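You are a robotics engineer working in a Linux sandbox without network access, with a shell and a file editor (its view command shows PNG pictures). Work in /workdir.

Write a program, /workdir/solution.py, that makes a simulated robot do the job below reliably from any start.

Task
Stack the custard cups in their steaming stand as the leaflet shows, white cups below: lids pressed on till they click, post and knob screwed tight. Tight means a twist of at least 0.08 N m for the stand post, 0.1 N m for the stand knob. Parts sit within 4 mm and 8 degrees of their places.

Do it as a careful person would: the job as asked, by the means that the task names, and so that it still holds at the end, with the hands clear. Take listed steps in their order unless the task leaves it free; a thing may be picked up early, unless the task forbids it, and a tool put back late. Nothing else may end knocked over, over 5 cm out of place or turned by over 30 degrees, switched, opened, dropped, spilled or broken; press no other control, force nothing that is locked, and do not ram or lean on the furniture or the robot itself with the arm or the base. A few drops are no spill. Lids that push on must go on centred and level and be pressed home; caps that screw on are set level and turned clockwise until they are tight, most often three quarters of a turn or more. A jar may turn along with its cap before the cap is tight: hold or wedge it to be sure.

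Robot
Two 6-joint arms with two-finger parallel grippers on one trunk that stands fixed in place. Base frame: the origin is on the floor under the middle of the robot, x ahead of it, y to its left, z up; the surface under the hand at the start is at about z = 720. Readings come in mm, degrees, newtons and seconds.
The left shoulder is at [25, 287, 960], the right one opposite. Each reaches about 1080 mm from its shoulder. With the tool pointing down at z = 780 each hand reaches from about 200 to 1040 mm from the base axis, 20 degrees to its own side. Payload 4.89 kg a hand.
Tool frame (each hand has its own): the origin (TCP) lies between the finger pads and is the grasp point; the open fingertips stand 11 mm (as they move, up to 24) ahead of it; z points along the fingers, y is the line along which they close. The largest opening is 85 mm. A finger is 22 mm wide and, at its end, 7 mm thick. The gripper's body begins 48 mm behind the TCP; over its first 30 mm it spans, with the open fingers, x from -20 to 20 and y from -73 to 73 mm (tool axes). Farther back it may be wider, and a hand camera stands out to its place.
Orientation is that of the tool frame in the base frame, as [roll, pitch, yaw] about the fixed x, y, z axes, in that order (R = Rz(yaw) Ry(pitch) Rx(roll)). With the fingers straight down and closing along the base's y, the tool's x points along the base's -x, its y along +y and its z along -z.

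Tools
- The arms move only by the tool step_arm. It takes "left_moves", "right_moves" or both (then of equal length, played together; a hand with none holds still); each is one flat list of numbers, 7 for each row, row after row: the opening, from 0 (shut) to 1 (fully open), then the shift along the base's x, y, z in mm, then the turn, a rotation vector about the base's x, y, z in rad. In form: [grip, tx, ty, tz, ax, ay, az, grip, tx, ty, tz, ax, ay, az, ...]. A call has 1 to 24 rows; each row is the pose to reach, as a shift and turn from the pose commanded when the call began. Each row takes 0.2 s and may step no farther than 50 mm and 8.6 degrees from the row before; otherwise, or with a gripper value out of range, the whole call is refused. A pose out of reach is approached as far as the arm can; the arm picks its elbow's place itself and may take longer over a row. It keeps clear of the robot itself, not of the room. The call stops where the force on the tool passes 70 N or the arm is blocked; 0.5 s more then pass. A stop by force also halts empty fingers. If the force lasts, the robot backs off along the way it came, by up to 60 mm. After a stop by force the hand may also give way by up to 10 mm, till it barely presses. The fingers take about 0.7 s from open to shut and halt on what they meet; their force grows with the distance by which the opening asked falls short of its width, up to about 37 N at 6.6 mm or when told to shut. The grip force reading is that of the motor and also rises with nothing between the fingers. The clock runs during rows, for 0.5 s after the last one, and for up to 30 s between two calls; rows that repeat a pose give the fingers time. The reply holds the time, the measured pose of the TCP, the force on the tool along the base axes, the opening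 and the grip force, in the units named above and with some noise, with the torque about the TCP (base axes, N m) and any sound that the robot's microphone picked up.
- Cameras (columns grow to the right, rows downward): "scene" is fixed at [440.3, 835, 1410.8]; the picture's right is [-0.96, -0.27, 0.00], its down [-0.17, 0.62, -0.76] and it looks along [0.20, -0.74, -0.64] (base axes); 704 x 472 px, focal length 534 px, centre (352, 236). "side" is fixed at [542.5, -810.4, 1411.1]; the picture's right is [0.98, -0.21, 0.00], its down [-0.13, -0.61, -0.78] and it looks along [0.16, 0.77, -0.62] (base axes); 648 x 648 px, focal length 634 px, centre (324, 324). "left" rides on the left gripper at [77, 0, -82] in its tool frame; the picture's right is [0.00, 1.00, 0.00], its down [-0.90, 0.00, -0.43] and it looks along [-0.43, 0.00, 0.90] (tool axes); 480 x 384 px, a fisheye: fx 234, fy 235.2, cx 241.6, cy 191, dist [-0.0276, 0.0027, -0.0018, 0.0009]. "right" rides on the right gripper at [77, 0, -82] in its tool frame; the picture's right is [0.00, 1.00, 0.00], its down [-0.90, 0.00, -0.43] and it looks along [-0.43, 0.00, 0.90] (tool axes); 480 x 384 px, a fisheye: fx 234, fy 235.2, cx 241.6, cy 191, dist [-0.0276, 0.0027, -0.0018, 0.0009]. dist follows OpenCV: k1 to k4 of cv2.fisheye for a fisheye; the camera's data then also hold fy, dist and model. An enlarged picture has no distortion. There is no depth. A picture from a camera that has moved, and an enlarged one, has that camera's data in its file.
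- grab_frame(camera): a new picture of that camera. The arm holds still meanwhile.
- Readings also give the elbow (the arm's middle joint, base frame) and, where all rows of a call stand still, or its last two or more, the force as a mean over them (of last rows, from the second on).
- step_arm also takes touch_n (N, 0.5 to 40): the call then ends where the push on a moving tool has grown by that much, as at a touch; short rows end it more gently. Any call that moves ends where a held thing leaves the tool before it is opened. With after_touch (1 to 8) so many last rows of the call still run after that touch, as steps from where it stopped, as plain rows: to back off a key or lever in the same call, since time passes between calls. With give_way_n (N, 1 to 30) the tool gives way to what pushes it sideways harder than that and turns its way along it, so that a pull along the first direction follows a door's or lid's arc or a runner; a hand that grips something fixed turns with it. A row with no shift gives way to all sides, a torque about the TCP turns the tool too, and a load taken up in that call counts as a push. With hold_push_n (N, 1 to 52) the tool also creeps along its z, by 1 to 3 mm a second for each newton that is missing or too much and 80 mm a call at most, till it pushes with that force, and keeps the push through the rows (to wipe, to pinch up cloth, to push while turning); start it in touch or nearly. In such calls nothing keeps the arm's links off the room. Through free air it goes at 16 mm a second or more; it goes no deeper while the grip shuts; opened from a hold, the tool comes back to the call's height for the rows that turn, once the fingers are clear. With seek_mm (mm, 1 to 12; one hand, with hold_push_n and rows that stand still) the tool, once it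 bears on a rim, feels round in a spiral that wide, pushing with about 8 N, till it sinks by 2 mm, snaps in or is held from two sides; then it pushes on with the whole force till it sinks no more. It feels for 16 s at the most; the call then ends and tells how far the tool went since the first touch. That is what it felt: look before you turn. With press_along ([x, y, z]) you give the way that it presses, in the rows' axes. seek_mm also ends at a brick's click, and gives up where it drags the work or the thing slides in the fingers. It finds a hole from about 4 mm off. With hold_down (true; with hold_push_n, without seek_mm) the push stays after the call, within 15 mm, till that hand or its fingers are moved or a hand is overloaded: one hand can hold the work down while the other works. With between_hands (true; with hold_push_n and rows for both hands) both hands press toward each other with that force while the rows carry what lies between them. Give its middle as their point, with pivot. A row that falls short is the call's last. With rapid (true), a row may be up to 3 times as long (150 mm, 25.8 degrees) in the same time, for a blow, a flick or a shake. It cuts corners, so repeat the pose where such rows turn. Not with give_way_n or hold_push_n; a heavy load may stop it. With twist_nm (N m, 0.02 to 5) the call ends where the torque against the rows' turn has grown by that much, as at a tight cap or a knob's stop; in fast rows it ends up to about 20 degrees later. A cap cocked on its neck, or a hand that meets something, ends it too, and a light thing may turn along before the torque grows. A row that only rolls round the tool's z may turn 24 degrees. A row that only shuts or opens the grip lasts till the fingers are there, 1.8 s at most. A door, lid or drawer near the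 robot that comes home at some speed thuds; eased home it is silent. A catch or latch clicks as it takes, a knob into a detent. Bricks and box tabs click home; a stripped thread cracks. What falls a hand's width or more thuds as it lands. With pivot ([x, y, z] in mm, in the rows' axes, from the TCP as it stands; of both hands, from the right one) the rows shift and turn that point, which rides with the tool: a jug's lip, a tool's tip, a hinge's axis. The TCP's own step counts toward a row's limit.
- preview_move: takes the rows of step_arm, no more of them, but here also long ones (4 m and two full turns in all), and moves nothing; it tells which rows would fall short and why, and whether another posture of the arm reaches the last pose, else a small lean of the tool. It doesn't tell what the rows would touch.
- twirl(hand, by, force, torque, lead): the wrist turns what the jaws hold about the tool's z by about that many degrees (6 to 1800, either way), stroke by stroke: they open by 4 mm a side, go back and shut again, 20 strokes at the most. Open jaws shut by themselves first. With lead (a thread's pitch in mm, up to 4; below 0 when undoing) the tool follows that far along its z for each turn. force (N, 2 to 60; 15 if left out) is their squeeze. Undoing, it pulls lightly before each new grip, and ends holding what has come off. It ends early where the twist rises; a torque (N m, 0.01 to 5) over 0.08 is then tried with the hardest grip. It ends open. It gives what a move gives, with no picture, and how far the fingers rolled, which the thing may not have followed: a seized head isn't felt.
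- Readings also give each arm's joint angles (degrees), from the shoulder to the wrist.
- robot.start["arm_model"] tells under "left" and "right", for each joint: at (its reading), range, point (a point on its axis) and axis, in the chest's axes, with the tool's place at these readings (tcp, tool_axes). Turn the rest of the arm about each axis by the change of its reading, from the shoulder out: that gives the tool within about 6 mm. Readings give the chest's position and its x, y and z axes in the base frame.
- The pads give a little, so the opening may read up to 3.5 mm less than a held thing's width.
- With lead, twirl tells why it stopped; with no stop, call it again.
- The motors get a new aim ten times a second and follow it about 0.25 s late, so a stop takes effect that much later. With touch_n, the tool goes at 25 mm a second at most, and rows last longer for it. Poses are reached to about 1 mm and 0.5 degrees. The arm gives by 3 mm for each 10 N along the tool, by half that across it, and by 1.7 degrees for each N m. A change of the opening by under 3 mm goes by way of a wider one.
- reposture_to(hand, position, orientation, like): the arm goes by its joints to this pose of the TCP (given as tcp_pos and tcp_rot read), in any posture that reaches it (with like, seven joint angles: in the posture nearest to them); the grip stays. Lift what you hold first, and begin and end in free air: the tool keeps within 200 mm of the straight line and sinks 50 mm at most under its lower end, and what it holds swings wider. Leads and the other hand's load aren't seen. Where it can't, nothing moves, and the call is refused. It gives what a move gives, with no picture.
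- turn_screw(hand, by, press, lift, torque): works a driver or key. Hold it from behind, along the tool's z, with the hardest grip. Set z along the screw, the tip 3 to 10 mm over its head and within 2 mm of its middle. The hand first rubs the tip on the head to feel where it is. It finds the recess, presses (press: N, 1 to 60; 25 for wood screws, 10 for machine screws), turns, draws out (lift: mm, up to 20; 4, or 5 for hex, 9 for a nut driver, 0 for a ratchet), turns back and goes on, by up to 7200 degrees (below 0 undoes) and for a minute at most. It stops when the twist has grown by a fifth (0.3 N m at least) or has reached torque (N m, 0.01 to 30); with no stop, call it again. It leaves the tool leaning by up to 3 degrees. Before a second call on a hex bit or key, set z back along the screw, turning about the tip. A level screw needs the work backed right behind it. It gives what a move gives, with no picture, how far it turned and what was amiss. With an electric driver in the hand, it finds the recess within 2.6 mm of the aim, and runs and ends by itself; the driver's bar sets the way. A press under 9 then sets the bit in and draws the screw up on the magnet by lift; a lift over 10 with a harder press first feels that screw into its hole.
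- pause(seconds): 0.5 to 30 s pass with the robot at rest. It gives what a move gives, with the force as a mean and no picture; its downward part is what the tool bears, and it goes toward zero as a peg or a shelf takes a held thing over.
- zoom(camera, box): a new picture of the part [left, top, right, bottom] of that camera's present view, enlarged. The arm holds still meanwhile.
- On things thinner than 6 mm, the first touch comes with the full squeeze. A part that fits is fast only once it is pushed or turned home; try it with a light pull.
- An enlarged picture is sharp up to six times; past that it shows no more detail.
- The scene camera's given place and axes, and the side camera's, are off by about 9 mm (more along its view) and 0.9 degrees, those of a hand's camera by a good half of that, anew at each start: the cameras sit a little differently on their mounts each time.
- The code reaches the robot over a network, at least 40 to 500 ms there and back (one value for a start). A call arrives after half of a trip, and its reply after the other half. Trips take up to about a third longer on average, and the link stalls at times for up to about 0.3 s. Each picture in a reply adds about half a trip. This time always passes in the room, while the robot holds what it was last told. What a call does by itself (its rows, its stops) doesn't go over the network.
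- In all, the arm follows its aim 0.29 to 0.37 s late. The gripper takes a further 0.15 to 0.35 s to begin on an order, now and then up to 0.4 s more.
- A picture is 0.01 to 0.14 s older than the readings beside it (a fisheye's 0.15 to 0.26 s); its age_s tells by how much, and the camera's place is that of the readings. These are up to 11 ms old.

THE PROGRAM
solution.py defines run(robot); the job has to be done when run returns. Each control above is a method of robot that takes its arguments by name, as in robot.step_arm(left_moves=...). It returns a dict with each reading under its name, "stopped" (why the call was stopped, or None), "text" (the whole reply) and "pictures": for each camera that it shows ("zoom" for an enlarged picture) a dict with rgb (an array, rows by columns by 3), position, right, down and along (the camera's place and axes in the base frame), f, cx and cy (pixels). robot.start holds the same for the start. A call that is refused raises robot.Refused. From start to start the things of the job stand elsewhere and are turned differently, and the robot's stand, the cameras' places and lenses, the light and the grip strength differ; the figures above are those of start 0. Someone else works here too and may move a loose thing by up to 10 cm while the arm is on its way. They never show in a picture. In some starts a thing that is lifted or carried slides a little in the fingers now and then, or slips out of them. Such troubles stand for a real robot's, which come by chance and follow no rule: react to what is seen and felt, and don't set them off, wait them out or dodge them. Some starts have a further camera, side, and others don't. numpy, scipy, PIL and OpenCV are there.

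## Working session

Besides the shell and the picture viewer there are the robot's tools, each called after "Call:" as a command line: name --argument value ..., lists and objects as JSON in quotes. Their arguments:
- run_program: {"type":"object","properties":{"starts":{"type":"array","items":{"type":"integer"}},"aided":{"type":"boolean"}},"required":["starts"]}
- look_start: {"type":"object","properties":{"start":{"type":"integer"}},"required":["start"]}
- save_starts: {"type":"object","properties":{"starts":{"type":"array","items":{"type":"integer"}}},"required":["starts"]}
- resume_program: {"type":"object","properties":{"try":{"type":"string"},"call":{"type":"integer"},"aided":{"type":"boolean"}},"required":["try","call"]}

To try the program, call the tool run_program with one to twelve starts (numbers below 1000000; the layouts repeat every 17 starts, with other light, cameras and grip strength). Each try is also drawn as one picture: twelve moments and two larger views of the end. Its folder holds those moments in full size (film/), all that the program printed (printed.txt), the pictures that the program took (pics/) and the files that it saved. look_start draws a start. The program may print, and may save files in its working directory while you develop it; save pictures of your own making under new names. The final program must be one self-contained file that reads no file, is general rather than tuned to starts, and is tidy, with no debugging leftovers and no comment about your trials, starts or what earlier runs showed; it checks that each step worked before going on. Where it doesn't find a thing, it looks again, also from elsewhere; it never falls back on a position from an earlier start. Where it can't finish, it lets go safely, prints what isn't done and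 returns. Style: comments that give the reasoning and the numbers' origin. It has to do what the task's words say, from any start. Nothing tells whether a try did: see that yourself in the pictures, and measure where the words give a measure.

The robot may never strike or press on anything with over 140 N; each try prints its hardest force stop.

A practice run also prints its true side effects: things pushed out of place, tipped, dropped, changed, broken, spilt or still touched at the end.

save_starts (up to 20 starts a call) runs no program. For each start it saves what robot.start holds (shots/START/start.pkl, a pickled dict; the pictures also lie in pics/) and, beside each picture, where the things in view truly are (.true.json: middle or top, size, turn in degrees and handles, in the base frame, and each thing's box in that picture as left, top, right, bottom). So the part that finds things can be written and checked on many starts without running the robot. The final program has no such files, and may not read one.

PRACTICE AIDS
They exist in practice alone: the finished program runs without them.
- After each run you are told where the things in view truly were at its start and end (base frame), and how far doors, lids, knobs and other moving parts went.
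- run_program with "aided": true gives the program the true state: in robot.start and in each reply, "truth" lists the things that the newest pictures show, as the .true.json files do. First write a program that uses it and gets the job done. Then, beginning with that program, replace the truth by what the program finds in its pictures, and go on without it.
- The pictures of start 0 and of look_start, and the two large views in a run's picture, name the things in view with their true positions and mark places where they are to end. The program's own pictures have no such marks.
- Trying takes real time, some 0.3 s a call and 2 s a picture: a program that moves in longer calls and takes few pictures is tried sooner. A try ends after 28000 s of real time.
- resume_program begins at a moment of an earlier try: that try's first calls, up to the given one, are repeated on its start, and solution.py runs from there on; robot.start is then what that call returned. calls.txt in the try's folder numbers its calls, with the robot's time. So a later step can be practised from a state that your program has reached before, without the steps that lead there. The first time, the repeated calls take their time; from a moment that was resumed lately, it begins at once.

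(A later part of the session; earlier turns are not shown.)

```bash
cd /workdir; ls; ls runs | tail -30; wc -l src/* dev/*.py; cat src/a_base.py src/b_arm.py
```

```text
dev
pics
runs
shots
solution.py
src
start0
006_start5
006_start6
006_start7
006_start9
007_start2
008_start12
008_start13
008_start17
008_start20
008_start27
008_start31
008_start33
008_start4
008_start7
008_start9
009_start1
010_start1
011_start1
011_start17
011_start5
012_start34
012_start37
012_start38
012_start40
012_start41
012_start42
012_start44
012_start45
012_start47
012_start49
   193 src/a_base.py
   186 src/b_arm.py
   102 src/c_view.py
   144 src/d_fit.py
   170 src/e_find.py
   179 src/f_plan.py
   421 src/g_job.py
    65 dev/base.py
    18 dev/e1.py
    25 dev/e2.py
    40 dev/e3.py
    27 dev/e4.py
    26 dev/e5.py
    40 dev/fit2.py
    76 dev/fitx.py
    42 dev/load.py
    22 dev/mk_layouts.py
    44 dev/mock.py
    10 dev/mont.py
     8 dev/sm.py
    11 dev/t_cal.py
    36 dev/t_dims.py
     9 dev/t_find.py
    32 dev/t_plan.py
    71 dev/trace.py
  1997 total
"""Stack six custard cups in their steaming stand, in the order of the leaflet.

Every part is round, so each is described by a few circles and walls, and is
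located by laying that outline over the edges in the hand cameras' pictures.
A part is looked at before it is taken and again in the fingers before it is
set down; each step is then checked by touch, sound or a further picture.

Lengths are in mm, angles in degrees, forces in N and torques in N m.  Poses
are 4 x 4 matrices in the base frame unless they say otherwise.
"""
import math
from dataclasses import dataclass
from functools import cached_property
from itertools import islice, product

import cv2
import numpy as np
from scipy.ndimage import gaussian_filter1d, maximum_filter, maximum_filter1d, minimum_filter
from scipy.optimize import least_squares
from scipy.signal import fftconvolve
from scipy.spatial.transform import Rotation

TABLE = 720.0       # height of the table, as the task gives it
BOARD = TABLE + 8   # top of the wooden board on which most parts are laid out


class Setback(Exception):
    """A step went wrong in a way that a fresh look and a new attempt may cure."""


# ------------------------------------------------------------------ geometry

X, Y, Z = np.eye(3)
DOWN = np.diag([-1.0, 1.0, -1.0])   # fingers down, camera on the robot's side


def turn(axis, degrees):
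    return Rotation.from_rotvec(np.multiply.outer(np.radians(degrees), axis)).as_matrix()


def pose(position=(0, 0, 0), rotation=np.eye(3)):
    result = np.zeros(np.shape(rotation)[:-2] + (4, 4))
    result[..., :3, :3], result[..., :3, 3], result[..., 3, 3] = rotation, position, 1
    return result


def shifted(frame, shift):
    result = frame.copy()
    result[..., :3, 3] += shift
    return result


def apply(frame, points):
    return points @ np.swapaxes(frame[..., :3, :3], -1, -2) + frame[..., None, :3, 3]


inverse = np.linalg.inv


def unit(vectors):
    return vectors / np.maximum(np.linalg.norm(vectors, axis=-1, keepdims=True), 1e-9)


def wrap(degrees, period=360):
    return (degrees + period / 2) % period - period / 2


def bearing(vector):
    return np.degrees(np.arctan2(vector[..., 1], vector[..., 0]))


def tilt(frame):
    return math.degrees(math.acos(np.clip(frame[2, 2], -1, 1)))


def upright(axis):
    """The smallest rotation that takes z to this axis."""
    return Rotation.align_vectors([axis], [Z])[0].as_matrix()


def apart(a, b):
    """Level distance between the origins of two poses."""
    return math.dist(a[:2, 3], b[:2, 3])


def circle(radius, count):
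    angles = np.linspace(0, 2 * np.pi, count, endpoint=False)
    return radius * np.c_[np.cos(angles), np.sin(angles), np.zeros(count)]


# --------------------------------------------------------------------- parts

@dataclass
class Shape:
    """A part in its own frame: the origin under its middle, z up its axis.

    The sizes are measured on the parts, from calibrated close-ups.
    """
    solids: list    # cones (x, y, z0, r0, z1, r1) that fill and hide space
    rims: list      # circles (x, y, z, r) that show as edges
    backs: list     # rounded rims, sharp only where they form the silhouette
    walls: list     # cones whose sides show as edges
    width: float    # across the place where the fingers hold it
    grip: float     # height of that place
    bite: float     # how far the fingertips reach past it
    leans: tuple    # angles between tool and axis at which it can be held, either way

    @property
    def height(self):
        return max(solid[4] for solid in self.solids)

    @property
    def radius(self):
        return max(solid[5] for solid in self.solids)


PLATE = 4.0                      # thickness of a tier's plate
SEATS = circle(53.0, 3)          # middles of a tier's three rings
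CUP_WALL = (0, 0, 0, 23, 41, 26.2)
POST_WALLS = [(0, 0, 0, 8, 128, 8), (0, 0, 129, 3, 143, 3)]
KNOB_WALLS = [(0, 0, 0, 12, 16, 12), (0, 0, 16, 18.3, 29, 18.3)]
TUBE = (0, 0, PLATE, 13, 56, 13)

SHAPES = {
    "foot": Shape(solids=[(0, 0, 10, 88, 14, 88), (0, 0, 14, 3, 28, 3)],
                  rims=[(0, 0, 14, 88)], backs=[], walls=[(0, 0, 17, 3, 28, 3)],
                  width=6, grip=24, bite=5, leans=(0, 10, 20)),
    "post": Shape(solids=POST_WALLS,
                  rims=[(0, 0, 0, 8), (0, 0, 128.2, 7.9), (0, 0, 143, 1.9)], backs=[],
                  walls=POST_WALLS, width=16, grip=108, bite=14, leans=(0, 10, 20, 30, 40, 50)),
    "tier": Shape(solids=[(0, 0, 0, 85, 3.5, 85), TUBE],
                  rims=[(0, 0, 3.5, 85), (0, 0, 56, 12.9), (0, 0, 56, 8.7)]
                  + [(x, y, 11.6, r) for x, y, _ in SEATS for r in (24.6, 27.5)],
                  backs=[], walls=[TUBE], width=26, grip=44, bite=11, leans=(0, 15, 30, 35, 40)),
    "cup": Shape(solids=[CUP_WALL],
                 rims=[(0, 0, 0, 23), (0, 0, 41.5, 26.2), (0, 0, 42, 23.6)], backs=[],
                 walls=[CUP_WALL], width=52, grip=35, bite=11, leans=(0, 5, 10, 20, 30, 40)),
    "lid": Shape(solids=[(0, 0, 0, 30, 10.4, 30)],
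                 rims=[(0, 0, 0, 30)], backs=[(0, 0, 11.3, 29.6)], walls=[],
                 width=60, grip=6, bite=4, leans=(0, 5, 10, 15, 20)),
    "cover": Shape(solids=[(0, 0, 0, 82, 3, 82), (0, 0, 3, 15, 18, 15)],
                   rims=[(0, 0, 3, 82), (0, 0, 18, 15), (0, 0, 18, 8.7)], backs=[], walls=[],
                   width=30, grip=11.5, bite=6.5, leans=(0, 10, 20, 30)),
    "knob": Shape(solids=KNOB_WALLS,
                  rims=[(0, 0, 0, 12), (0, 0, 16, 18.3), (0, 0, 29, 18.3)], backs=[],
                  walls=KNOB_WALLS, width=37, grip=22.5, bite=8,
                  leans=(0, 10, 20, 30, 45, 90, 115)),
}


@dataclass(eq=False)
class Part:
    kind: str
    pose: np.ndarray
    finish: str = ""
    quality: float = 0.0    # how well its outline matched the last pictures

    @property
    def shape(self):
        return SHAPES[self.kind]

    @property
    def name(self):
        return f"{self.finish} {self.kind}".strip()

    @property
    def middle(self):
        return self.pose[:3, 3] + self.pose[:3, 2] * self.shape.height / 2

    @property
    def bottom(self):
        return apply(self.pose, self.hull())[:, 2].min()

    def hull(self):
        """Points round its solids, in its own frame."""
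        return np.vstack([circle(r, 8 + int(r / 2)) + (x, y, z)
                          for x, y, z0, r0, z1, r1 in self.shape.solids
                          for z, r in zip(np.linspace(z0, z1, 3), np.linspace(r0, r1, 3))])

    def columns(self):
        """Upright cylinders (x, y, radius, top) that cover it and all below it."""
        solids = self.shape.solids
        if self.kind == "tier":
            solids = solids + [(x, y, 0, 27.5, 12.5, 27.5) for x, y, _ in SEATS]
        slope = math.hypot(*self.pose[:2, 2])
        result = []
        for x, y, z0, r0, z1, r1 in solids:
            count = 1 + int((z1 - z0) * slope / 5)
            for share in np.linspace(1, 0, count):
                radius = r0 + (r1 - r0) * share
                p = self.pose @ (x, y, z0 + (z1 - z0) * share, 1)
                result.append((p[0], p[1], radius, p[2] + radius * slope))
        return result


# ---------------------------------------------------------------------- arms

WIDEST = 85.0
REACH_MARGIN = 8     # the arm model is good to about 6 mm
ROLL_LIMIT = 165     # the last joint ends at 175 degrees either way
# Where the hand camera is meant to sit in the tool frame; its axes are the columns.
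MOUNT = pose((77, 0, -82), np.array([[0, 1, 0], [-0.9023, 0, -0.4311], [-0.4311, 0, 0.9023]]).T)


def tip_depth(opening):
    """How far the fingertips stand ahead of the TCP: they swing on 57 mm links."""
    return 24.2 - 57 + math.sqrt(57 ** 2 - (opening / 2 - 5.5) ** 2)


def pointing(position, yaw=0, lean=0):
    """A tool pose with the fingers down, leaning away from the camera's side."""
    return pose(position, turn(Z, yaw) @ turn(Y, -lean) @ DOWN)


def hand_boxes(opening):
    """The hand as boxes (low corner, high corner) in the tool frame, measured on it."""
    half, tip = opening / 2, tip_depth(opening)
    finger = [((-11, half, tip - 6), (11, half + 7.5, tip)),
              ((-11, half, tip - 38), (11, half + 13, tip - 6)),
              ((-17, half + 1, tip - 56), (17, half + 32, tip - 38)),
              ((-19, half / 2 + 6, -92), (19, 63 + opening / 7, tip - 56))]
    mirrored = [((a[0], -b[1], a[2]), (b[0], -a[1], b[2])) for a, b in finger]
    return np.array(finger + mirrored + [
        ((-19, -42, -98), (19, 42, -48)),       # palm
        ((-38, -22, -200), (38, 22, -98)),      # round body, as two crossed boxes
        ((-22, -38, -200), (22, 38, -98)),
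        ((-55, -17, -118), (-31, 17, -82)),     # box opposite the camera
        ((38, -6, -125), (64, 6, -100)),        # camera bracket
        ((64, -14, -113), (98, 14, -80))])      # camera


def hand_points(opening):
    """Points on the hand's boxes, close enough that the post cannot pass between."""
    clouds = []
    for low, high in hand_boxes(opening):
        axes = [np.linspace(a, b, 2 + int((b - a) / step))
                for a, b, step in zip(low, high, (11, 11, 22))]
        grid = np.stack(np.meshgrid(*axes), -1).reshape(-1, 3)
        clouds.append(grid[((grid == low) | (grid == high)).any(1)])
    return np.vstack(clouds)


class Arm:
    """One arm with its hand, its camera and what it holds."""

    def __init__(self, robot, side):
        self.robot, self.side = robot, side
        self.lens = robot.start["pictures"][side]
        self.mount, self.calibrated = MOUNT, False
        self.load = None        # the part in the fingers
        self.hold = None        # its pose in the tool frame
        self.clicked = False    # whether a click was heard since this was last reset
        self.read(robot.start)
        self.grip = min(self.opening, WIDEST)

        model = robot.start["arm_model"][side]
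        points = np.array(model["point"]) + robot.start["chest position"]
        across = np.array(model["axis"][1])

        def link(a, b):
            return np.linalg.norm(np.cross(b - a, across))

        self.base = points[0]
        self.length = link(points[1], points[3]) + link(points[3], points[4])
        self.offset = (points[5] - points[0]) @ across
        self.wrist = abs((points[6] - points[5]) @ model["axis"][5])
        self.hand = abs((np.subtract(model["tcp"], model["point"][5])) @ model["axis"][6])

    def read(self, reply):
        self.reply = reply
        angles = Rotation.from_euler("xyz", reply[f"{self.side}_tcp_rot"], degrees=True)
        self.pose = self.aim = pose(reply[f"{self.side}_tcp_pos"], angles.as_matrix())
        self.opening = reply[f"{self.side}_opening"]
        self.force = np.array(reply.get(f"{self.side}_mean force", reply[f"{self.side}_ft_force"]))
        self.clicked |= "click" in reply["text"]
        if self.load and self.opening < self.load.shape.width - 5.5:
            lost, self.load = self.load, None
            raise Setback(f"the {lost.name} slipped out of the fingers")
        if self.load:
            self.load.pose = self.pose @ self.hold
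        return reply["stopped"]

    def posture(self, poses):
        """For tool poses: spare reach, the last joint's angle, the wrist joints' places."""
        z = poses[..., :3, 2]
        centre = poses[..., :3, 3] - self.hand * z
        out = centre - self.base
        distance = np.maximum(np.hypot(out[..., 0], out[..., 1]), abs(self.offset) + 1)
        azimuth = np.arctan2(out[..., 1], out[..., 0]) - np.arcsin(self.offset / distance)
        across = np.stack([-np.sin(azimuth), np.cos(azimuth), 0 * azimuth], -1)
        forward = unit(np.cross(z, across))
        inner = centre - self.wrist * forward
        outer = inner - self.offset * across
        spare = self.length - np.linalg.norm(outer - self.base, axis=-1)
        # Stay well off the wrist's singularity, and off the base, where the elbow folds up.
        sound = ((abs((z * across).sum(-1)) < 0.85) & (distance > 2 * abs(self.offset))
                 & (spare < 0.75 * self.length))
        roll = np.degrees(np.arctan2(-(poses[..., :3, 1] * forward).sum(-1),
                                     -(poses[..., :3, 0] * forward).sum(-1)))
        return np.where(sound, spare, -1000), roll, np.stack([centre, inner, outer], -2)

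    def reaches(self, poses, margin=REACH_MARGIN):
        spare, roll, _ = self.posture(poses)
        return (spare > margin) & (abs(roll) < ROLL_LIMIT)

    def drawn_in(self, goal, margin=REACH_MARGIN):
        """The pose, shifted toward or from the arm's base as little as it takes to reach it."""
        inward = unit((self.base - goal[:3, 3]) * (1, 1, 0))
        steps = np.outer(np.arange(0, 400, 4), (1, -1)).reshape(-1, 1)
        poses = pose(goal[:3, 3] + steps * inward, np.tile(goal[:3, :3], (len(steps), 1, 1)))
        return poses[np.argmax(self.posture(poses)[0] > margin)]

    def between(self, start, goal, shares):
        """Poses on the way; the hand swivels the way round that its last joint allows."""
        swivel = wrap(bearing(goal[:3, 1]) - bearing(start[:3, 1]))
        roll = self.posture(goal)[1] - self.posture(start)[1]
        swivel += 360 * round((roll - swivel) / 360)
        rest = Rotation.from_matrix(turn(Z, -swivel) @ goal[:3, :3] @ start[:3, :3].T).as_rotvec()
        leaning = Rotation.from_rotvec(np.outer(shares, rest)).as_matrix()
        return pose(start[:3, 3] + np.outer(shares, goal[:3, 3] - start[:3, 3]),
                    turn(Z, swivel * shares) @ leaning @ start[:3, :3])

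    def rows(self, start, goal, stride):
        """One pose for each row of step_arm, eased in and out."""
        trial = self.between(start, goal, np.linspace(0, 1, 9))[:, :3, :3]
        turns = Rotation.from_matrix(trial[1:] @ trial[:-1].transpose(0, 2, 1))
        angle = 8 * math.degrees(turns.magnitude().max())
        # A row may turn by 8.6 degrees.
        count = math.ceil(max(math.dist(start[:3, 3], goal[:3, 3]) / stride, angle / 8, 1))
        shares = np.arange(1, count + 1) / count
        if count > 1:
            shares = np.r_[0.35 / count, shares[:-1], 1 - 0.3 / count, 1]
        return list(self.between(start, goal, shares))

    def move(self, *waypoints, opening=None, stride=45, rest=1, **options):
        """Go through the waypoints; tells why the move was stopped, if it was."""
        if opening is not None:
            self.grip = np.clip(opening, 0, WIDEST)
        way = [self.aim, *(waypoints or [self.aim])]
        rows = [row for start, goal in zip(way, way[1:]) for row in self.rows(start, goal, stride)]
        rows += rows[-1:] * rest
        # 21 rows of 8 degrees keep a call's rotation vectors under half a turn.
        for batch in np.array_split(np.array(rows), math.ceil(len(rows) / 21)):
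            turns = Rotation.from_matrix(batch[:, :3, :3] @ self.aim[:3, :3].T).as_rotvec()
            table = np.c_[np.full(len(batch), self.grip / WIDEST),
                          batch[:, :3, 3] - self.aim[:3, 3], turns]
            stopped = self.read(self.robot.step_arm(
                **{f"{self.side}_moves": table.ravel().tolist()}, **options))
            if stopped:
                return stopped
            # Rows count from the commanded pose, which is not reported.  The joints
            # stick and slip by about 1 mm round it, so a small miss is mostly chance.
            miss = (self.pose - batch[-1])[:3, 3]
            if np.linalg.norm(miss) < 3 and "hold_push_n" not in options:
                self.aim = shifted(self.pose, -0.7 * miss)
        return None

    def go(self, *waypoints, **options):
        """A move that nothing should stop."""
        stopped = self.move(*waypoints, **options)
        if stopped:
            raise Setback(f"the {self.side} arm was stopped: {stopped}")

    def picture(self, box):
        reply = self.robot.zoom(camera=self.side, box=[int(edge) for edge in box])
        return View(reply["pictures"]["zoom"], self)

    def look(self, parts, margin):
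        """An enlarged picture of the hand camera that takes in the parts and a margin."""
        points = np.vstack([apply(part.pose, part.hull()) for part in parts])
        points = (points[:, None] + circle(margin, 4)).reshape(-1, 3)
        pixels = project(self.lens, apply(inverse(self.pose @ self.mount), points))
        size = np.array(self.lens["rgb"].shape[1::-1])
        # A box under a sixth of the picture's width would show no more detail.
        least = size[0] / 6
        low, high = pixels.min(0).clip(0, size), pixels.max(0).clip(0, size)
        middle = ((low + high) / 2).clip(least / 2, size - least / 2)
        return self.picture([*np.minimum(low, middle - least / 2),
                             *np.maximum(high, middle + least / 2)])
```

```bash
cd /workdir; cat src/g_job.py
```

```text
# ------------------------------------------------------------------- the job

ORDER = ["pierced foot", "post", "tier", *["white cup"] * 3, *["yellow lid"] * 3,
         "tier", *["brown cup"] * 3, *["teal lid"] * 3, "cover", "knob"]
# Twist asked for: the task's 0.08 and 0.1, and more than the sensor's noise on top.
TWIST = {"post": 0.14, "knob": 0.17}
PITCH = 1.0     # of the M6 threads
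TOUCH = 4       # a touch that stands clear of the force sensor's noise
PATIENCE = 3    # attempts at one step before the job is given up


class Job:
    def __init__(self, robot):
        self.robot = robot
        self.arms = [Arm(robot, side) for side in ("left", "right")]
        self.table = Table(self.arms)
        self.stack = self.table.stack
        self.busy = None        # the arm that is over the table; the other is parked
        self.fast = set()       # parts that have clicked home or are screwed tight

    # ---- moving about

    def park(self, arm):
        home = pointing((500, math.copysign(560, arm.base[1]), 1080))
        arm.go(*self.table.route(arm, home), rest=0)

    def travel(self, arm, goal, opening=None, **options):
        if self.busy not in (arm, None):
            self.park(self.busy)
        self.busy = arm
        if opening is not None:
            arm.grip = opening
        # A load is carried at 150 mm/s, so that it doesn't swing.
        arm.go(*self.table.route(arm, goal), stride=30 if arm.load else 45, **options)

    def rise(self, arm, height, **options):
        arm.go(arm.drawn_in(shifted(arm.aim, Z * height)), **options)

    # ---- finding things

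    def sweep(self, centre, back, offsets):
        """Wide pictures from 340 mm above the table, half of them with each hand."""
        views = []
        if self.busy and self.busy.base[1] * offsets[0] < 0:
            offsets = offsets[::-1]
        for offset in offsets:
            arm = max(self.arms, key=lambda arm: arm.base[1] * offset)
            spot = pointing((centre[0] - back, centre[1] + offset, 1060), lean=10)
            self.travel(arm, arm.drawn_in(spot), opening=WIDEST)
            views.append(arm.picture((110, 30, 374, 270)))      # all that is above the fingers
        return views

    def survey(self):
        """Find every part that is not yet stacked, looking again from elsewhere if need be."""
        if self.stack:
            centre = self.stack[0].middle
        else:   # the fixed camera is too coarse for the small parts, but shows where to look
            glimpsed = find_parts([View(self.robot.start["pictures"]["scene"])], [])
            discs = [part.middle for part in glimpsed if part.kind in ("foot", "tier")]
            centre = np.mean(discs, axis=0) if discs else (800, 0)
        if len(self.stack) == 1:
            self.stack.clear()      # the bare foot is as loose as anything
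        found, self.views = [], []
        for back, offsets in ((140, (-390, -130, 130, 390)), (260, (460, 200, -40, -300, -540)),
                              (30, (-460, -200, 60, 320))):
            views = self.sweep(centre, back, offsets)
            self.views += views
            found += find_parts(views, self.stack + found)
            centre = next((part.middle for part in self.stack + found if part.kind == "foot"), centre)
            if len(self.stack + found) == len(ORDER):
                break
        self.stack += [part for part in found if part.kind == "foot"]
        self.table.loose = [part for part in found if part.kind != "foot"]
        if not self.stack:
            raise Setback("the stand's foot was not found")

    def calibrate(self, arm):
        """Look at one lid from six sides and distances to learn where the camera sits."""
        def lookouts(lid):
            facing = bearing(lid.middle - arm.base)
            for distance, yaw, lean, aside in ((200, 0, 0, 110), (110, 0, 25, 0), (110, 65, -15, 0),
                                               (70, 65, 0, 0), (70, -65, 0, 0), (130, -65, 0, -80)):
                aimed = pointing(lid.middle, facing + yaw, lean)
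                spot = aimed @ pose((0, aside, -distance))
                if arm.reaches(spot) and self.table.room(arm, spot[None], WIDEST)[0] > 12:
                    yield spot

        lids = [part for part in self.table.loose if part.kind == "lid"]
        if not lids:
            raise Setback("no lid was found")
        lid = min(lids, key=lambda lid: abs(math.dist(lid.middle, arm.base) - 650)
                  + 10 * tilt(lid.pose) - 500 * len(list(lookouts(lid))))
        views = []
        for spot in lookouts(lid):
            self.travel(arm, spot, rest=2)
            views.append(arm.look([lid], 18))
        if len(views) < 4 or hand_eye(views, lid) > 0.8:
            arm.mount = MOUNT
            raise Setback(f"the {lid.name} did not stay where it was seen")
        arm.calibrated = True

    def chart(self):
        """With both cameras calibrated, place the parts anew and note where the board is."""
        for part in self.table.parts if len(self.stack) == 1 else self.table.loose:
            locate(part, [view for view in self.views if view.frames(part.middle)], 9, self.table.parts)
        foot = self.stack[0]
        foot.pose = pose((*foot.pose[:2, 3], BOARD))
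        self.table.level += [part.middle[:2] for part in self.table.parts if part.kind != "knob"
                             and part.middle[2] - part.shape.height / 2 > BOARD - 3]

    def top_tier(self):
        """The uppermost tier with the cups and lids on it; together they can turn on the post."""
        tiers = [index for index, part in enumerate(self.stack) if part.kind == "tier"]
        return self.stack[tiers[-1]:tiers[-1] + 7] if tiers else []

    def sight_stand(self, arm, support):
        """Measure where the stand is, and in it the part that takes the next one."""
        views, others, tier = [arm.look(self.stack, 10)], self.table.parts, self.top_tier()
        match = fit(self.stack, views, (8, 8, 0, 0, 0, 4 * bool(tier)), self.stack[0].pose, others)
        if tier:    # it has a little play on the post, as a cup has in its ring
            match = max(match, fit(tier, views, (1, 1, 0, 0, 0, 8), tier[0].pose, others))
        if match < MATCH:
            raise Setback("the stand is not where it was")
        if support.kind == "cup":
            fit([support], views, (2, 2, 0, 0, 0, 0), others=others, scales=FINE)

    # ---- taking and setting down

    def close_in(self, part, plan):
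        """Bring the open fingers round the part, looking twice on the way.

        Returns False if it lies so differently that the grasp has to be chosen anew.
        """
        arm, shape, before = plan.arm, part.shape, part.pose
        tool = part.pose @ grasps(shape, plan.lean, plan.spin)
        # Come straight down, as far as that is possible between the fingers.
        up = unit(Z - tool[:3, 1] * tool[2, 1])
        clear = apply(part.pose, part.hull())[:, 2].max() - tool[2, 3] + 36
        self.travel(arm, arm.drawn_in(shifted(tool, up * (clear + 50))), opening=shape.width + SLACK)
        views = [arm.look([part], 14)]
        if locate(part, views, 10, self.table.parts, anew=True) < MATCH:
            raise Setback(f"the {part.name} is not where it was seen")
        turned = np.degrees(np.arccos(np.clip(before[:3, 2] @ part.pose[:3, 2], -1, 1)))
        if turned > 5 or math.dist(before[:3, 3], part.pose[:3, 3]) > 6:
            return False

        def grasp():
            spin = bearing(-tool[:3, 1] @ part.pose[:3, :3]) + 90
            return part.pose @ grasps(shape, plan.lean, spin)

        arm.go(shifted(grasp(), up * clear))
        views.append(arm.look([part], 8))
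        if locate(Part(part.kind, part.pose), views[1:], 3, set(self.table.parts) - {part}) < MATCH:
            raise Setback(f"the {part.name} is not where it was seen")
        locate(part, views, 2, self.table.parts)
        ground_part(part, views, self.table.parts)
        if arm.move(shifted(grasp(), up * (clear - 10)), grasp(), touch_n=TOUCH):
            raise Setback(f"the fingers met something on their way round the {part.name}")
        return True

    def grip(self, arm, part):
        """Shut the fingers on the part, and check by their opening that they have it."""
        arm.go(opening=part.shape.width - 8, rest=3)
        if not -4 < arm.opening - part.shape.width < 2:
            raise Setback(f"the fingers did not close on the {part.name}")
        hold = inverse(arm.pose) @ part.pose
        hold[1, 3] -= (hold @ (0, 0, part.shape.grip, 1))[1]    # they have centred it
        arm.load, arm.hold = part, hold

    def sight_load(self, arm):
        """Measure how the part sits in the fingers; it may have slid or swung."""
        part, views = arm.load, [arm.look([arm.load], 10)]
        if part.kind == "tier":     # its tube has flats, and may roll onto one of them
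            seen = Part("tier", part.pose)
            locate(seen, views, 3, anew=True)
            part.pose = part.pose @ pose(rotation=turn(Z, bearing(seen.pose[:3, 0] @ part.pose[:3, :3])))
        axis, across = part.pose[:3, 2], arm.pose[:3, 1]
        frame = pose(part.pose[:3, 3] + axis * part.shape.grip,
                     np.c_[np.cross(across, axis), unit(across - axis * (across @ axis)), axis])
        if fit([part], views, (5, 0.7, 5, 1.5, 10, 3 * (part.kind == "tier")), frame) < MATCH:
            raise Setback(f"the {part.name} is not in the fingers as it was")
        arm.hold = inverse(arm.pose) @ part.pose

    def carry(self, arm, goal, height, **options):
        """Bring the load this high above the goal."""
        return arm.move(shifted(goal, Z * height) @ inverse(arm.hold), **options)

    def lower(self, arm, goal):
        """Lower the load until it bears on something; returns how far above the goal it is then."""
        for _ in range(5):      # rubbing along the post may count as a touch too
            before = arm.load.pose[2, 3] - goal[2, 3]
            stopped = self.carry(arm, goal, -3, touch_n=TOUCH)
            if stopped and "as was asked" not in stopped:
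                raise Setback(f"the {arm.side} arm was stopped: {stopped}")
            above = arm.load.pose[2, 3] - goal[2, 3]
            if above < 2 or before - above < 1.5:
                break
        return above

    def press(self, arm, force, **options):
        arm.move(rest=5, hold_push_n=force, press_along=[0, 0, -1], **options)

    def release(self, arm, rise):
        part, arm.load = arm.load, None
        arm.go(opening=part.shape.width + SLACK, rest=2)
        self.rise(arm, rise)

    def set_down(self, arm, goal):
        """Put the load on a free spot."""
        goal = goal @ pose(rotation=turn(Z, self.table.landing(arm, goal, 40)))
        self.travel(arm, shifted(goal, Z * 55) @ inverse(arm.hold))
        self.sight_load(arm)
        arm.go(shifted(goal, Z * 8) @ inverse(arm.hold))
        self.lower(arm, goal)
        self.release(arm, 50)

    def take(self, candidates, goal, rise):
        """Pick up the handiest of the candidates for this goal, by way of a free spot if need be."""
        for _ in range(6):
            plans = [(self.table.plan(part, goal, rise), part) for part in candidates]
            direct = [(plan, part) for plan, part in plans if plan]
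            if direct:
                stop, (plan, part) = None, min(direct, key=lambda option: option[0].cost)
            else:
                part = candidates[0]
                stop, plan = self.table.relay(part, goal, rise)
            if self.close_in(part, plan):
                arm = plan.arm
                self.grip(arm, part)
                arm.go(shifted(arm.aim, Z * 30), stride=15)
                if stop is None:
                    return arm
                self.set_down(arm, stop)
        raise Setback(f"the {candidates[0].name} could not be picked up")

    # ---- the steps of the leaflet

    @property
    def stand_arm(self):
        return min(self.arms, key=lambda arm: math.dist(arm.base, self.stack[0].middle))

    def next_place(self):
        """The part that carries the next one, the place for that, and from how high it is guided."""
        kind = ORDER[len(self.stack)].split()[-1]
        foot, post, tier = self.stack[0], self.stack[:2][-1], self.top_tier()
        if kind == "post":
            return foot, foot.pose @ pose(Z * 16.1), 12
        if kind == "cup":
            return tier[0], tier[0].pose @ pose(SEATS[3 - len(tier)] + Z * PLATE), 9
        if kind == "lid":
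            return tier[-3], tier[-3].pose @ pose(Z * 33), 9
        if kind == "knob":
            return post, post.pose @ pose(Z * 130), 13
        # One ring faces the robot; that keeps the other two from being right behind the post.
        height, facing = post.pose[2, 3], 180 + wrap(bearing(self.stand_arm.base - foot.middle) - 180) / 3
        if tier:
            height, facing = tier[0].pose[2, 3] + 56, bearing(tier[0].pose[:3, 0])
        return post, pose((*post.pose[:2, 3], height), turn(Z, facing)), post.pose[2, 3] + 143 - height

    def draw_foot_near(self):
        """Slide the foot toward the nearer arm if that can hardly reach over it upright."""
        foot, arm = self.stack[0], self.stand_arm

        def spare(spot):
            return arm.posture(pointing((*spot[:2], BOARD + 185)))[0]

        if spare(foot.middle) > 25:
            return
        # At most 40 mm, so that it stays within the 5 cm that the task allows.
        shifts = np.vstack([circle(radius, 24) for radius in range(0, 41, 5)])
        rim = foot.pose[:3, 3] + circle(foot.shape.radius, 60)
        shifts = shifts[self.table.gaps(rim + shifts[:, None], foot) > 4]
        if not len(shifts):
            return
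        shift = max(shifts, key=lambda shift: min(spare(foot.middle + shift), 35) - np.linalg.norm(shift) / 20)
        plan = self.table.plan(foot, shifted(foot.pose, shift), 30)
        if plan and self.close_in(foot, plan):
            self.grip(plan.arm, foot)
            plan.arm.go(shifted(plan.arm.aim, shift), stride=6)
            self.release(plan.arm, 60)

    def seat(self, arm, goal, guided):
        """Lower the load onto its place and press it home; tells whether it went."""
        part = arm.load
        arm.go(shifted(goal, Z * (guided + 5)) @ inverse(arm.hold))
        above = self.lower(arm, goal)
        if part.kind == "lid":
            arm.clicked = False
            for force in (12, 22, 32):
                self.press(arm, force)
                if arm.clicked:
                    self.fast.add(part)
                    break
            return arm.clicked or part.pose[2, 3] - goal[2, 3] < 3
        if part.kind in TWIST:      # it sinks to where the threads meet, 3 mm short of home
            self.press(arm, 8)
            if part.pose[2, 3] - goal[2, 3] > 6:
                self.press(arm, 8, seek_mm=3)
            return part.pose[2, 3] - goal[2, 3] < 6
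        if above > 3 and part.kind != "cup":
            self.press(arm, 8, seek_mm=3)
            goal = pose((*part.pose[:2, 3], goal[2, 3]), goal[:3, :3])
            above = self.lower(arm, goal)
        if above < 3 and part.kind == "tier":
            self.sight_load(arm)
            if abs(bearing(part.pose[:3, 0] @ goal[:3, :3])) > 2.5:
                arm.go(shifted(goal, Z * 2) @ inverse(arm.hold))
                above = self.lower(arm, goal)
        return above < 3

    def stack_next(self):
        name = ORDER[len(self.stack)]
        candidates = [part for part in self.table.loose if part.name == name]
        if not candidates:
            raise Setback(f"no {name} was found")
        support, goal, guided = self.next_place()
        rise = guided + 25
        arm = self.take(candidates, goal, rise)
        part = arm.load
        for _ in range(3):
            spin = pose(rotation=turn(Z, self.table.landing(arm, goal, rise)))
            hover = arm.drawn_in(shifted(goal @ spin, Z * (guided + 45)) @ inverse(arm.hold))
            self.travel(arm, self.table.lookout(arm, hover, self.stack))
            self.sight_stand(arm, support)
            if not np.allclose(arm.pose, hover, atol=5):
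                self.travel(arm, hover)
            self.sight_load(arm)
            goal = self.next_place()[1]
            if self.seat(arm, goal @ spin, guided):
                break
            arm.go(shifted(arm.aim, Z * (goal[2, 3] + rise - part.pose[2, 3])), stride=15)
        else:
            raise Setback(f"the {name} would not go into its place")
        self.release(arm, guided + 55)
        self.check(arm, part, goal)
        self.table.loose.remove(part)
        self.stack.append(part)

    def check(self, arm, part, goal):
        """See that the part, now let go, sits in its place, and take it as sitting there."""
        part.pose = goal
        match = locate(part, [arm.look([part], 10)], 4, self.stack, part.kind == "tier")
        spin = bearing(part.pose[:3, 0]) if part.kind == "tier" else 0
        if match < MATCH * 0.5 or math.dist(part.middle, Part(part.kind, goal).middle) > 7 or tilt(part.pose) > 8:
            raise Setback(f"the {part.name} does not sit in its place")
        part.pose = pose((*(part.pose if part.kind == "cup" else goal)[:2, 3], goal[2, 3]), turn(Z, spin))

    def screw(self, part):
        """Turn the post or the knob clockwise until the wrist feels it tight."""
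        arm, shape = self.stand_arm, part.shape
        holds = grasps(shape, 0)
        hold = holds[abs(arm.posture(part.pose @ holds)[1]).argmin()]
        self.travel(arm, arm.drawn_in(shifted(part.pose @ hold, Z * 75)), opening=shape.width + SLACK)
        self.sight_stand(arm, part)
        tool = shifted(part.pose @ hold, Z * 3)
        arm.go(shifted(tool, Z * (shape.height - shape.grip + shape.bite + 4)))
        if arm.move(tool, touch_n=TOUCH):
            raise Setback(f"the fingers met something on their way round the {part.name}")
        for _ in range(3):      # one call turns for about a minute
            stopped = arm.read(self.robot.twirl(hand=arm.side, by=1800, force=20,
                                                torque=TWIST[part.kind], lead=PITCH))
            if stopped:
                break
        arm.go(opening=shape.width + SLACK)
        self.rise(arm, 70)
        if not stopped or "twist" not in stopped:
            raise Setback(f"the {part.name} did not come tight")
        self.check(arm, part, part.pose)
        self.fast.add(part)

    # ---- the whole

    def free_hand(self):
        """After a setback: put down what the hand holds, and get it out from among the parts."""
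        arm = self.busy
        if arm is None:
            return
        self.table.mishaps.append(arm.pose)
        if arm.load:
            self.rise(arm, 40, stride=15)
            self.set_down(arm, pose(self.table.free_spots(arm.load)[0]))
        else:
            arm.go(opening=arm.opening + 10, rest=2)
            self.rise(arm, 60)

    def proceed(self):
        self.survey()
        for arm in sorted(self.arms, key=lambda arm: arm is not self.busy):
            if not arm.calibrated:
                self.calibrate(arm)
        self.chart()
        if len(self.stack) == 1:
            self.draw_foot_near()
        while True:
            top = self.stack[-1]
            if top.kind in TWIST and top not in self.fast:
                self.screw(top)
            elif len(self.stack) < len(ORDER):
                self.stack_next()
            else:
                return

    def work(self):
        for arm in self.arms:
            self.park(arm)
        setbacks = []
        while setbacks.count(len(self.stack)) < PATIENCE:
            try:
                self.free_hand()
                self.proceed()
                break
            except (Setback, self.robot.Refused) as setback:
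                setbacks.append(len(self.stack))
                print(f"setback at {len(self.stack)}: {setback}"[:150])
        self.park(self.busy)


def run(robot):
    Job(robot).work()
```

```bash
cd /workdir; cat src/c_view.py src/d_fit.py
```

```text
# ------------------------------------------------------------------ pictures

def project(lens, points):
    """Pixels of points given in the camera's frame."""
    x, y, z = np.moveaxis(points, -1, 0)
    if lens.get("model") == "fisheye":
        radius = np.maximum(np.hypot(x, y), 1e-9)
        angle = np.arctan2(radius, z)
        scale = angle * np.polyval([*lens["dist"][::-1], 1], angle ** 2) / radius
    else:
        scale = 1 / np.maximum(z, 1e-3)
    return np.stack([lens["cx"] + lens["f"] * x * scale,
                     lens["cy"] + lens.get("fy", lens["f"]) * y * scale], -1)


def sample(image, pixels):
    pixels = np.clip(pixels, -10, 5000).astype(np.float32)
    return cv2.remap(image, pixels[..., 0], pixels[..., 1], cv2.INTER_LINEAR,
                     borderMode=cv2.BORDER_REPLICATE)


class View:
    """A picture with the pose it was taken from."""

    def __init__(self, picture, arm=None):
        self.lens, self.arm = picture, arm
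        if arm:
            self.tool, self.opening = arm.pose, arm.opening

    @cached_property
    def rgb(self):
        return self.lens["rgb"].astype(np.float32) / 255

    @cached_property
    def lab(self):
        """Colour counts for more than lightness here, in which shadows and gleams differ."""
        return cv2.cvtColor(self.rgb, cv2.COLOR_RGB2Lab) * np.float32([1, 1.5, 1.5])

    @property
    def pose(self):
        if self.arm:
            return self.tool @ self.arm.mount
        axes = [self.lens[name] for name in ("right", "down", "along")]
        return pose(self.lens["position"], np.transpose(axes))

    def blurred(self, sigma):
        return cv2.GaussianBlur(self.lab, (0, 0), sigma)

    @property
    def eye(self):
        return self.pose[:3, 3]

    def pixels(self, points):
        camera = self.pose
        return project(self.lens, (points - camera[:3, 3]) @ camera[:3, :3])

    def holds(self, pixels):
        (height, width, _), x, y = self.lens["rgb"].shape, pixels[..., 0], pixels[..., 1]
        return (x > 2) & (x < width - 3) & (y > 2) & (y < height - 3)

    def frames(self, points):
        return self.holds(self.pixels(points))

    def shows(self, points, parts=()):
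        """Which points are in the picture and hidden by neither the hand nor a part."""
        shown = self.frames(points)
        if self.arm:
            ends = apply(inverse(self.tool), points)
            eye = self.arm.mount[:3, 3]
            for low, high in hand_boxes(self.opening)[:9]:
                with np.errstate(divide="ignore", invalid="ignore"):
                    a, b = (low - 1 - eye) / (ends - eye), (high + 1 - eye) / (ends - eye)
                enter, leave = np.minimum(a, b).max(-1), np.maximum(a, b).min(-1)
                shown &= (enter > leave) | (enter > 1) | (leave < 0)
        sights = unit(points - self.eye)
        for part in parts:
            toward = part.middle - self.eye
            size = math.hypot(part.shape.radius, part.shape.height / 2)
            if (sights @ toward).max() ** 2 < toward @ toward - size ** 2:
                continue    # no line of sight comes near it
            back = inverse(part.pose)
            ends = apply(back, points)
            rays = apply(back, self.eye[None]) - ends
            rise = np.where(abs(rays[:, 2]) < 1e-6, 1e-6, rays[:, 2])
            for x, y, z0, r0, z1, r1 in part.shape.solids:
                # A ray is deepest in a cone where it passes the axis, or at an end face.
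                a, b = (z0 + 0.1 - ends[:, 2]) / rise, (z1 - 0.1 - ends[:, 2]) / rise
                first, last = np.maximum(np.minimum(a, b), 0), np.minimum(np.maximum(a, b), 1)
                offset = ends[:, :2] - (x, y)
                nearest = -(offset * rays[:, :2]).sum(1) / ((rays[:, :2] ** 2).sum(1) + 1e-9)
                for share in (first, last, np.clip(nearest, first, last)):
                    radius = r0 + (r1 - r0) * (ends[:, 2] + share * rise - z0) / (z1 - z0)
                    gap = np.linalg.norm(offset + share[:, None] * rays[:, :2], axis=1) - radius
                    shown &= (first > last) | (gap > -0.15)
        return shown

    def hsv(self, points):
        """Median hue (degrees), saturation and value at these points."""
        colour = np.median(sample(self.rgb, self.pixels(points)[None])[0], axis=0)
        return cv2.cvtColor(colour[None, None], cv2.COLOR_RGB2HSV)[0, 0]


# ---------------------------------------------------------- fitting outlines

def outline(part, eye):
    """Points on the edges that the part may show from there, and the edges' directions."""
    shape, eye = part.shape, apply(inverse(part.pose), eye[None])[0]
    points, tangents = [], []
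    for rim in shape.rims + shape.backs:
        spokes = circle(1, 14 + int(rim[3]))
        if rim in shape.backs:
            spokes = spokes[spokes @ (eye - rim[:3]) < rim[3]]
        points.append(spokes * rim[3] + rim[:3])
        tangents.append(np.cross(Z, spokes))
    for x, y, z0, r0, z1, r1 in shape.walls:
        level = eye[:2] - (x, y)
        cosine = (r0 + (r1 - r0) * (eye[2] - z0) / (z1 - z0)) / (np.linalg.norm(level) + 1e-9)
        if abs(cosine) < 1:
            grazing = bearing(level) + np.array([-1, 1]) * math.degrees(math.acos(cosine))
            shares = np.linspace(0.1, 0.9, 4 + int((z1 - z0) / 4))
            for spoke in turn(Z, grazing) @ X:
                low, high = spoke * r0 + (x, y, z0), spoke * r1 + (x, y, z1)
                points.append(low + np.outer(shares, high - low))
                tangents.append(np.tile(unit(high - low), (len(shares), 1)))
    return apply(part.pose, np.vstack(points)), np.vstack(tangents) @ part.pose[:3, :3].T


def shown_outline(parts, view, others=()):
    points, tangents = map(np.vstack, zip(*(outline(part, view.eye) for part in parts)))
    shown = view.shows(points, {*parts, *others})
    return points[shown], tangents[shown]


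HALF = 40           # samples of an edge profile to either side of the outline
MATCH = 0.22        # least match of an outline that counts as a sighting
FINE = (1, 0.3)     # two rounds of fitting are enough when little is unknown


def edge_profiles(view, pixels, normals, step):
    """How edge-like the picture is along each normal, sampled every `step` pixels.

    The response saturates, so that a gleam weighs no more than a faint rim, and
    its local mean is taken off, so that texture earns nothing.
    """
    blur, width = max(0.9, 0.8 * step), 1.5 * max(step, 1)
    along = pixels[:, None] + normals[:, None] * step * np.arange(-HALF - 1, HALF + 2)[:, None]
    beside = width * normals[:, None, ::-1] * (1, -1)
    image = view.blurred(blur)
    left, middle, right = (sample(image, along + side * beside) for side in (-1, 0, 1))
    mean = (left + middle + right) / 3
    slope = (np.linalg.norm(mean[:, 2:] - mean[:, :-2], axis=2) / (2 * step)
             - np.linalg.norm(right - left, axis=2)[:, 1:-1] / (4 * width)).clip(0) * blur
    response = slope / (slope + 2)
    return response - 0.7 * gaussian_filter1d(response, 4 * blur / step, axis=1)


def fit(parts, views, spread, frame=None, others=(), scales=(1, 0.35, 0.12)):
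    """Move the parts as one body to where their outline lies best on the pictures' edges.

    `spread` bounds the shifts along and turns about the axes of `frame`.  For small
    moves each outline point slides along its normal in proportion, so thousands of
    moves can be scored by look-up; that finds the true match among the many
    near-by edges.  Returns the match: about 0.4 if true, under 0.2 by chance.
    """
    random = np.random.default_rng(0)
    frame = pose(parts[0].middle) if frame is None else frame
    spread, gone, quality = np.array(spread, float), np.zeros(6), 0.0

    def motion(change):
        rotation = Rotation.from_rotvec(np.radians(change[3:])).as_matrix()
        return frame @ pose(change[:3], rotation) @ inverse(frame)

    for scale in scales:
        slides, tables = [], []
        for view in views:
            points, tangents = shown_outline(parts, view, others)
            if len(points) < 12:
                continue
            pixels = view.pixels(points)
            normals = unit(view.pixels(points + 0.1 * tangents) - pixels)[:, ::-1] * (1, -1)
            slide = np.stack([((view.pixels(apply(motion(change), points)) - pixels) * normals)
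                              .sum(1) for change in np.diag(spread * scale / 100)]) * 100
            step = max(0.5, 1.3 * np.percentile(np.linalg.norm(slide, axis=0), 90) / HALF)
            slides.append(slide / step)
            tables.append(edge_profiles(view, pixels, normals, step))
        if not slides:
            return 0.0
        slide, table = np.hstack(slides).astype(np.float32), np.vstack(tables)
        rows = np.arange(len(table), dtype=np.float32)
        moves = random.uniform(-1, 1, (1500, 6)) * (spread > 0)
        moves[0] = 0
        for slack, noise in ((5, 0.15), (3, 0.08), (3, 0.04), (1, 0.02), (1, 0.01), (1, 0)):
            columns = moves.astype(np.float32) @ slide + HALF
            match = cv2.remap(maximum_filter1d(table, slack, axis=1), columns,
                              np.broadcast_to(rows, columns.shape), cv2.INTER_LINEAR).mean(1)
            # A slight pull to the start holds what the pictures leave open.
            order = np.argsort(0.01 * ((gone + scale * moves) ** 2).sum(1) - match)
            best, quality = moves[order[:20]], float(match[order[0]])
            scatter = noise * random.standard_normal((300, 6)) * (spread > 0)
            moves = np.vstack([best, np.repeat(best, 15, axis=0) + scatter])
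        gone += scale * best[0]
        change = motion(best[0] * spread * scale)
        frame = shifted(frame, (change @ frame - frame)[:3, 3])
        for part in parts:
            part.pose = change @ part.pose
    for part in parts:
        part.quality = quality
    return quality


def hand_eye(views, lid):
    """Correct the camera's place on the hand from views of one lid; returns the misfit.

    Seen from several sides, the lid can stay in one spot only with the true mount.
    """
    arm = views[0].arm
    for spread in ((14, 14, 14, 12, 12, 0), (3, 3, 3, 1, 1, 0)):
        sightings, axes = [], []
        for view in views:
            seen = Part("lid", lid.pose)
            if fit([seen], [view], spread) < MATCH:
                return math.inf
            sightings.append((inverse(view.pose) @ (*seen.middle, 1))[:3])
            axes.append(seen.pose[:3, 2])
        lid.pose = pose(lid.pose[:3, 3], upright(np.median(axes, axis=0)))
        rays = unit(np.array(sightings))

        def mount(unknowns):
            twist = Rotation.from_rotvec(unknowns[3:6], degrees=True)
            return MOUNT @ pose(unknowns[:3], twist.as_matrix())

        def misfits(unknowns):
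            cameras = np.array([view.tool for view in views]) @ mount(unknowns)
            errors = (inverse(cameras) @ (*unknowns[6:], 1))[:, :3] - sightings
            # Distance, judged by size, is five times less sure than direction.
            return errors - 0.8 * rays * (errors * rays).sum(1, keepdims=True)

        # The task puts the mount within about 5 mm and half a degree; a sighting is good to 0.12 mm.
        prior = 0.12 / np.repeat((5, 0.5), 3)
        result = least_squares(
            lambda unknowns: np.r_[misfits(unknowns).ravel(), prior * unknowns[:6]],
            np.r_[np.zeros(6), lid.middle], loss="soft_l1", f_scale=0.3).x
        arm.mount, lid.pose = mount(result), shifted(lid.pose, result[6:] - lid.middle)
    return np.linalg.norm(misfits(result), axis=1).max()
```

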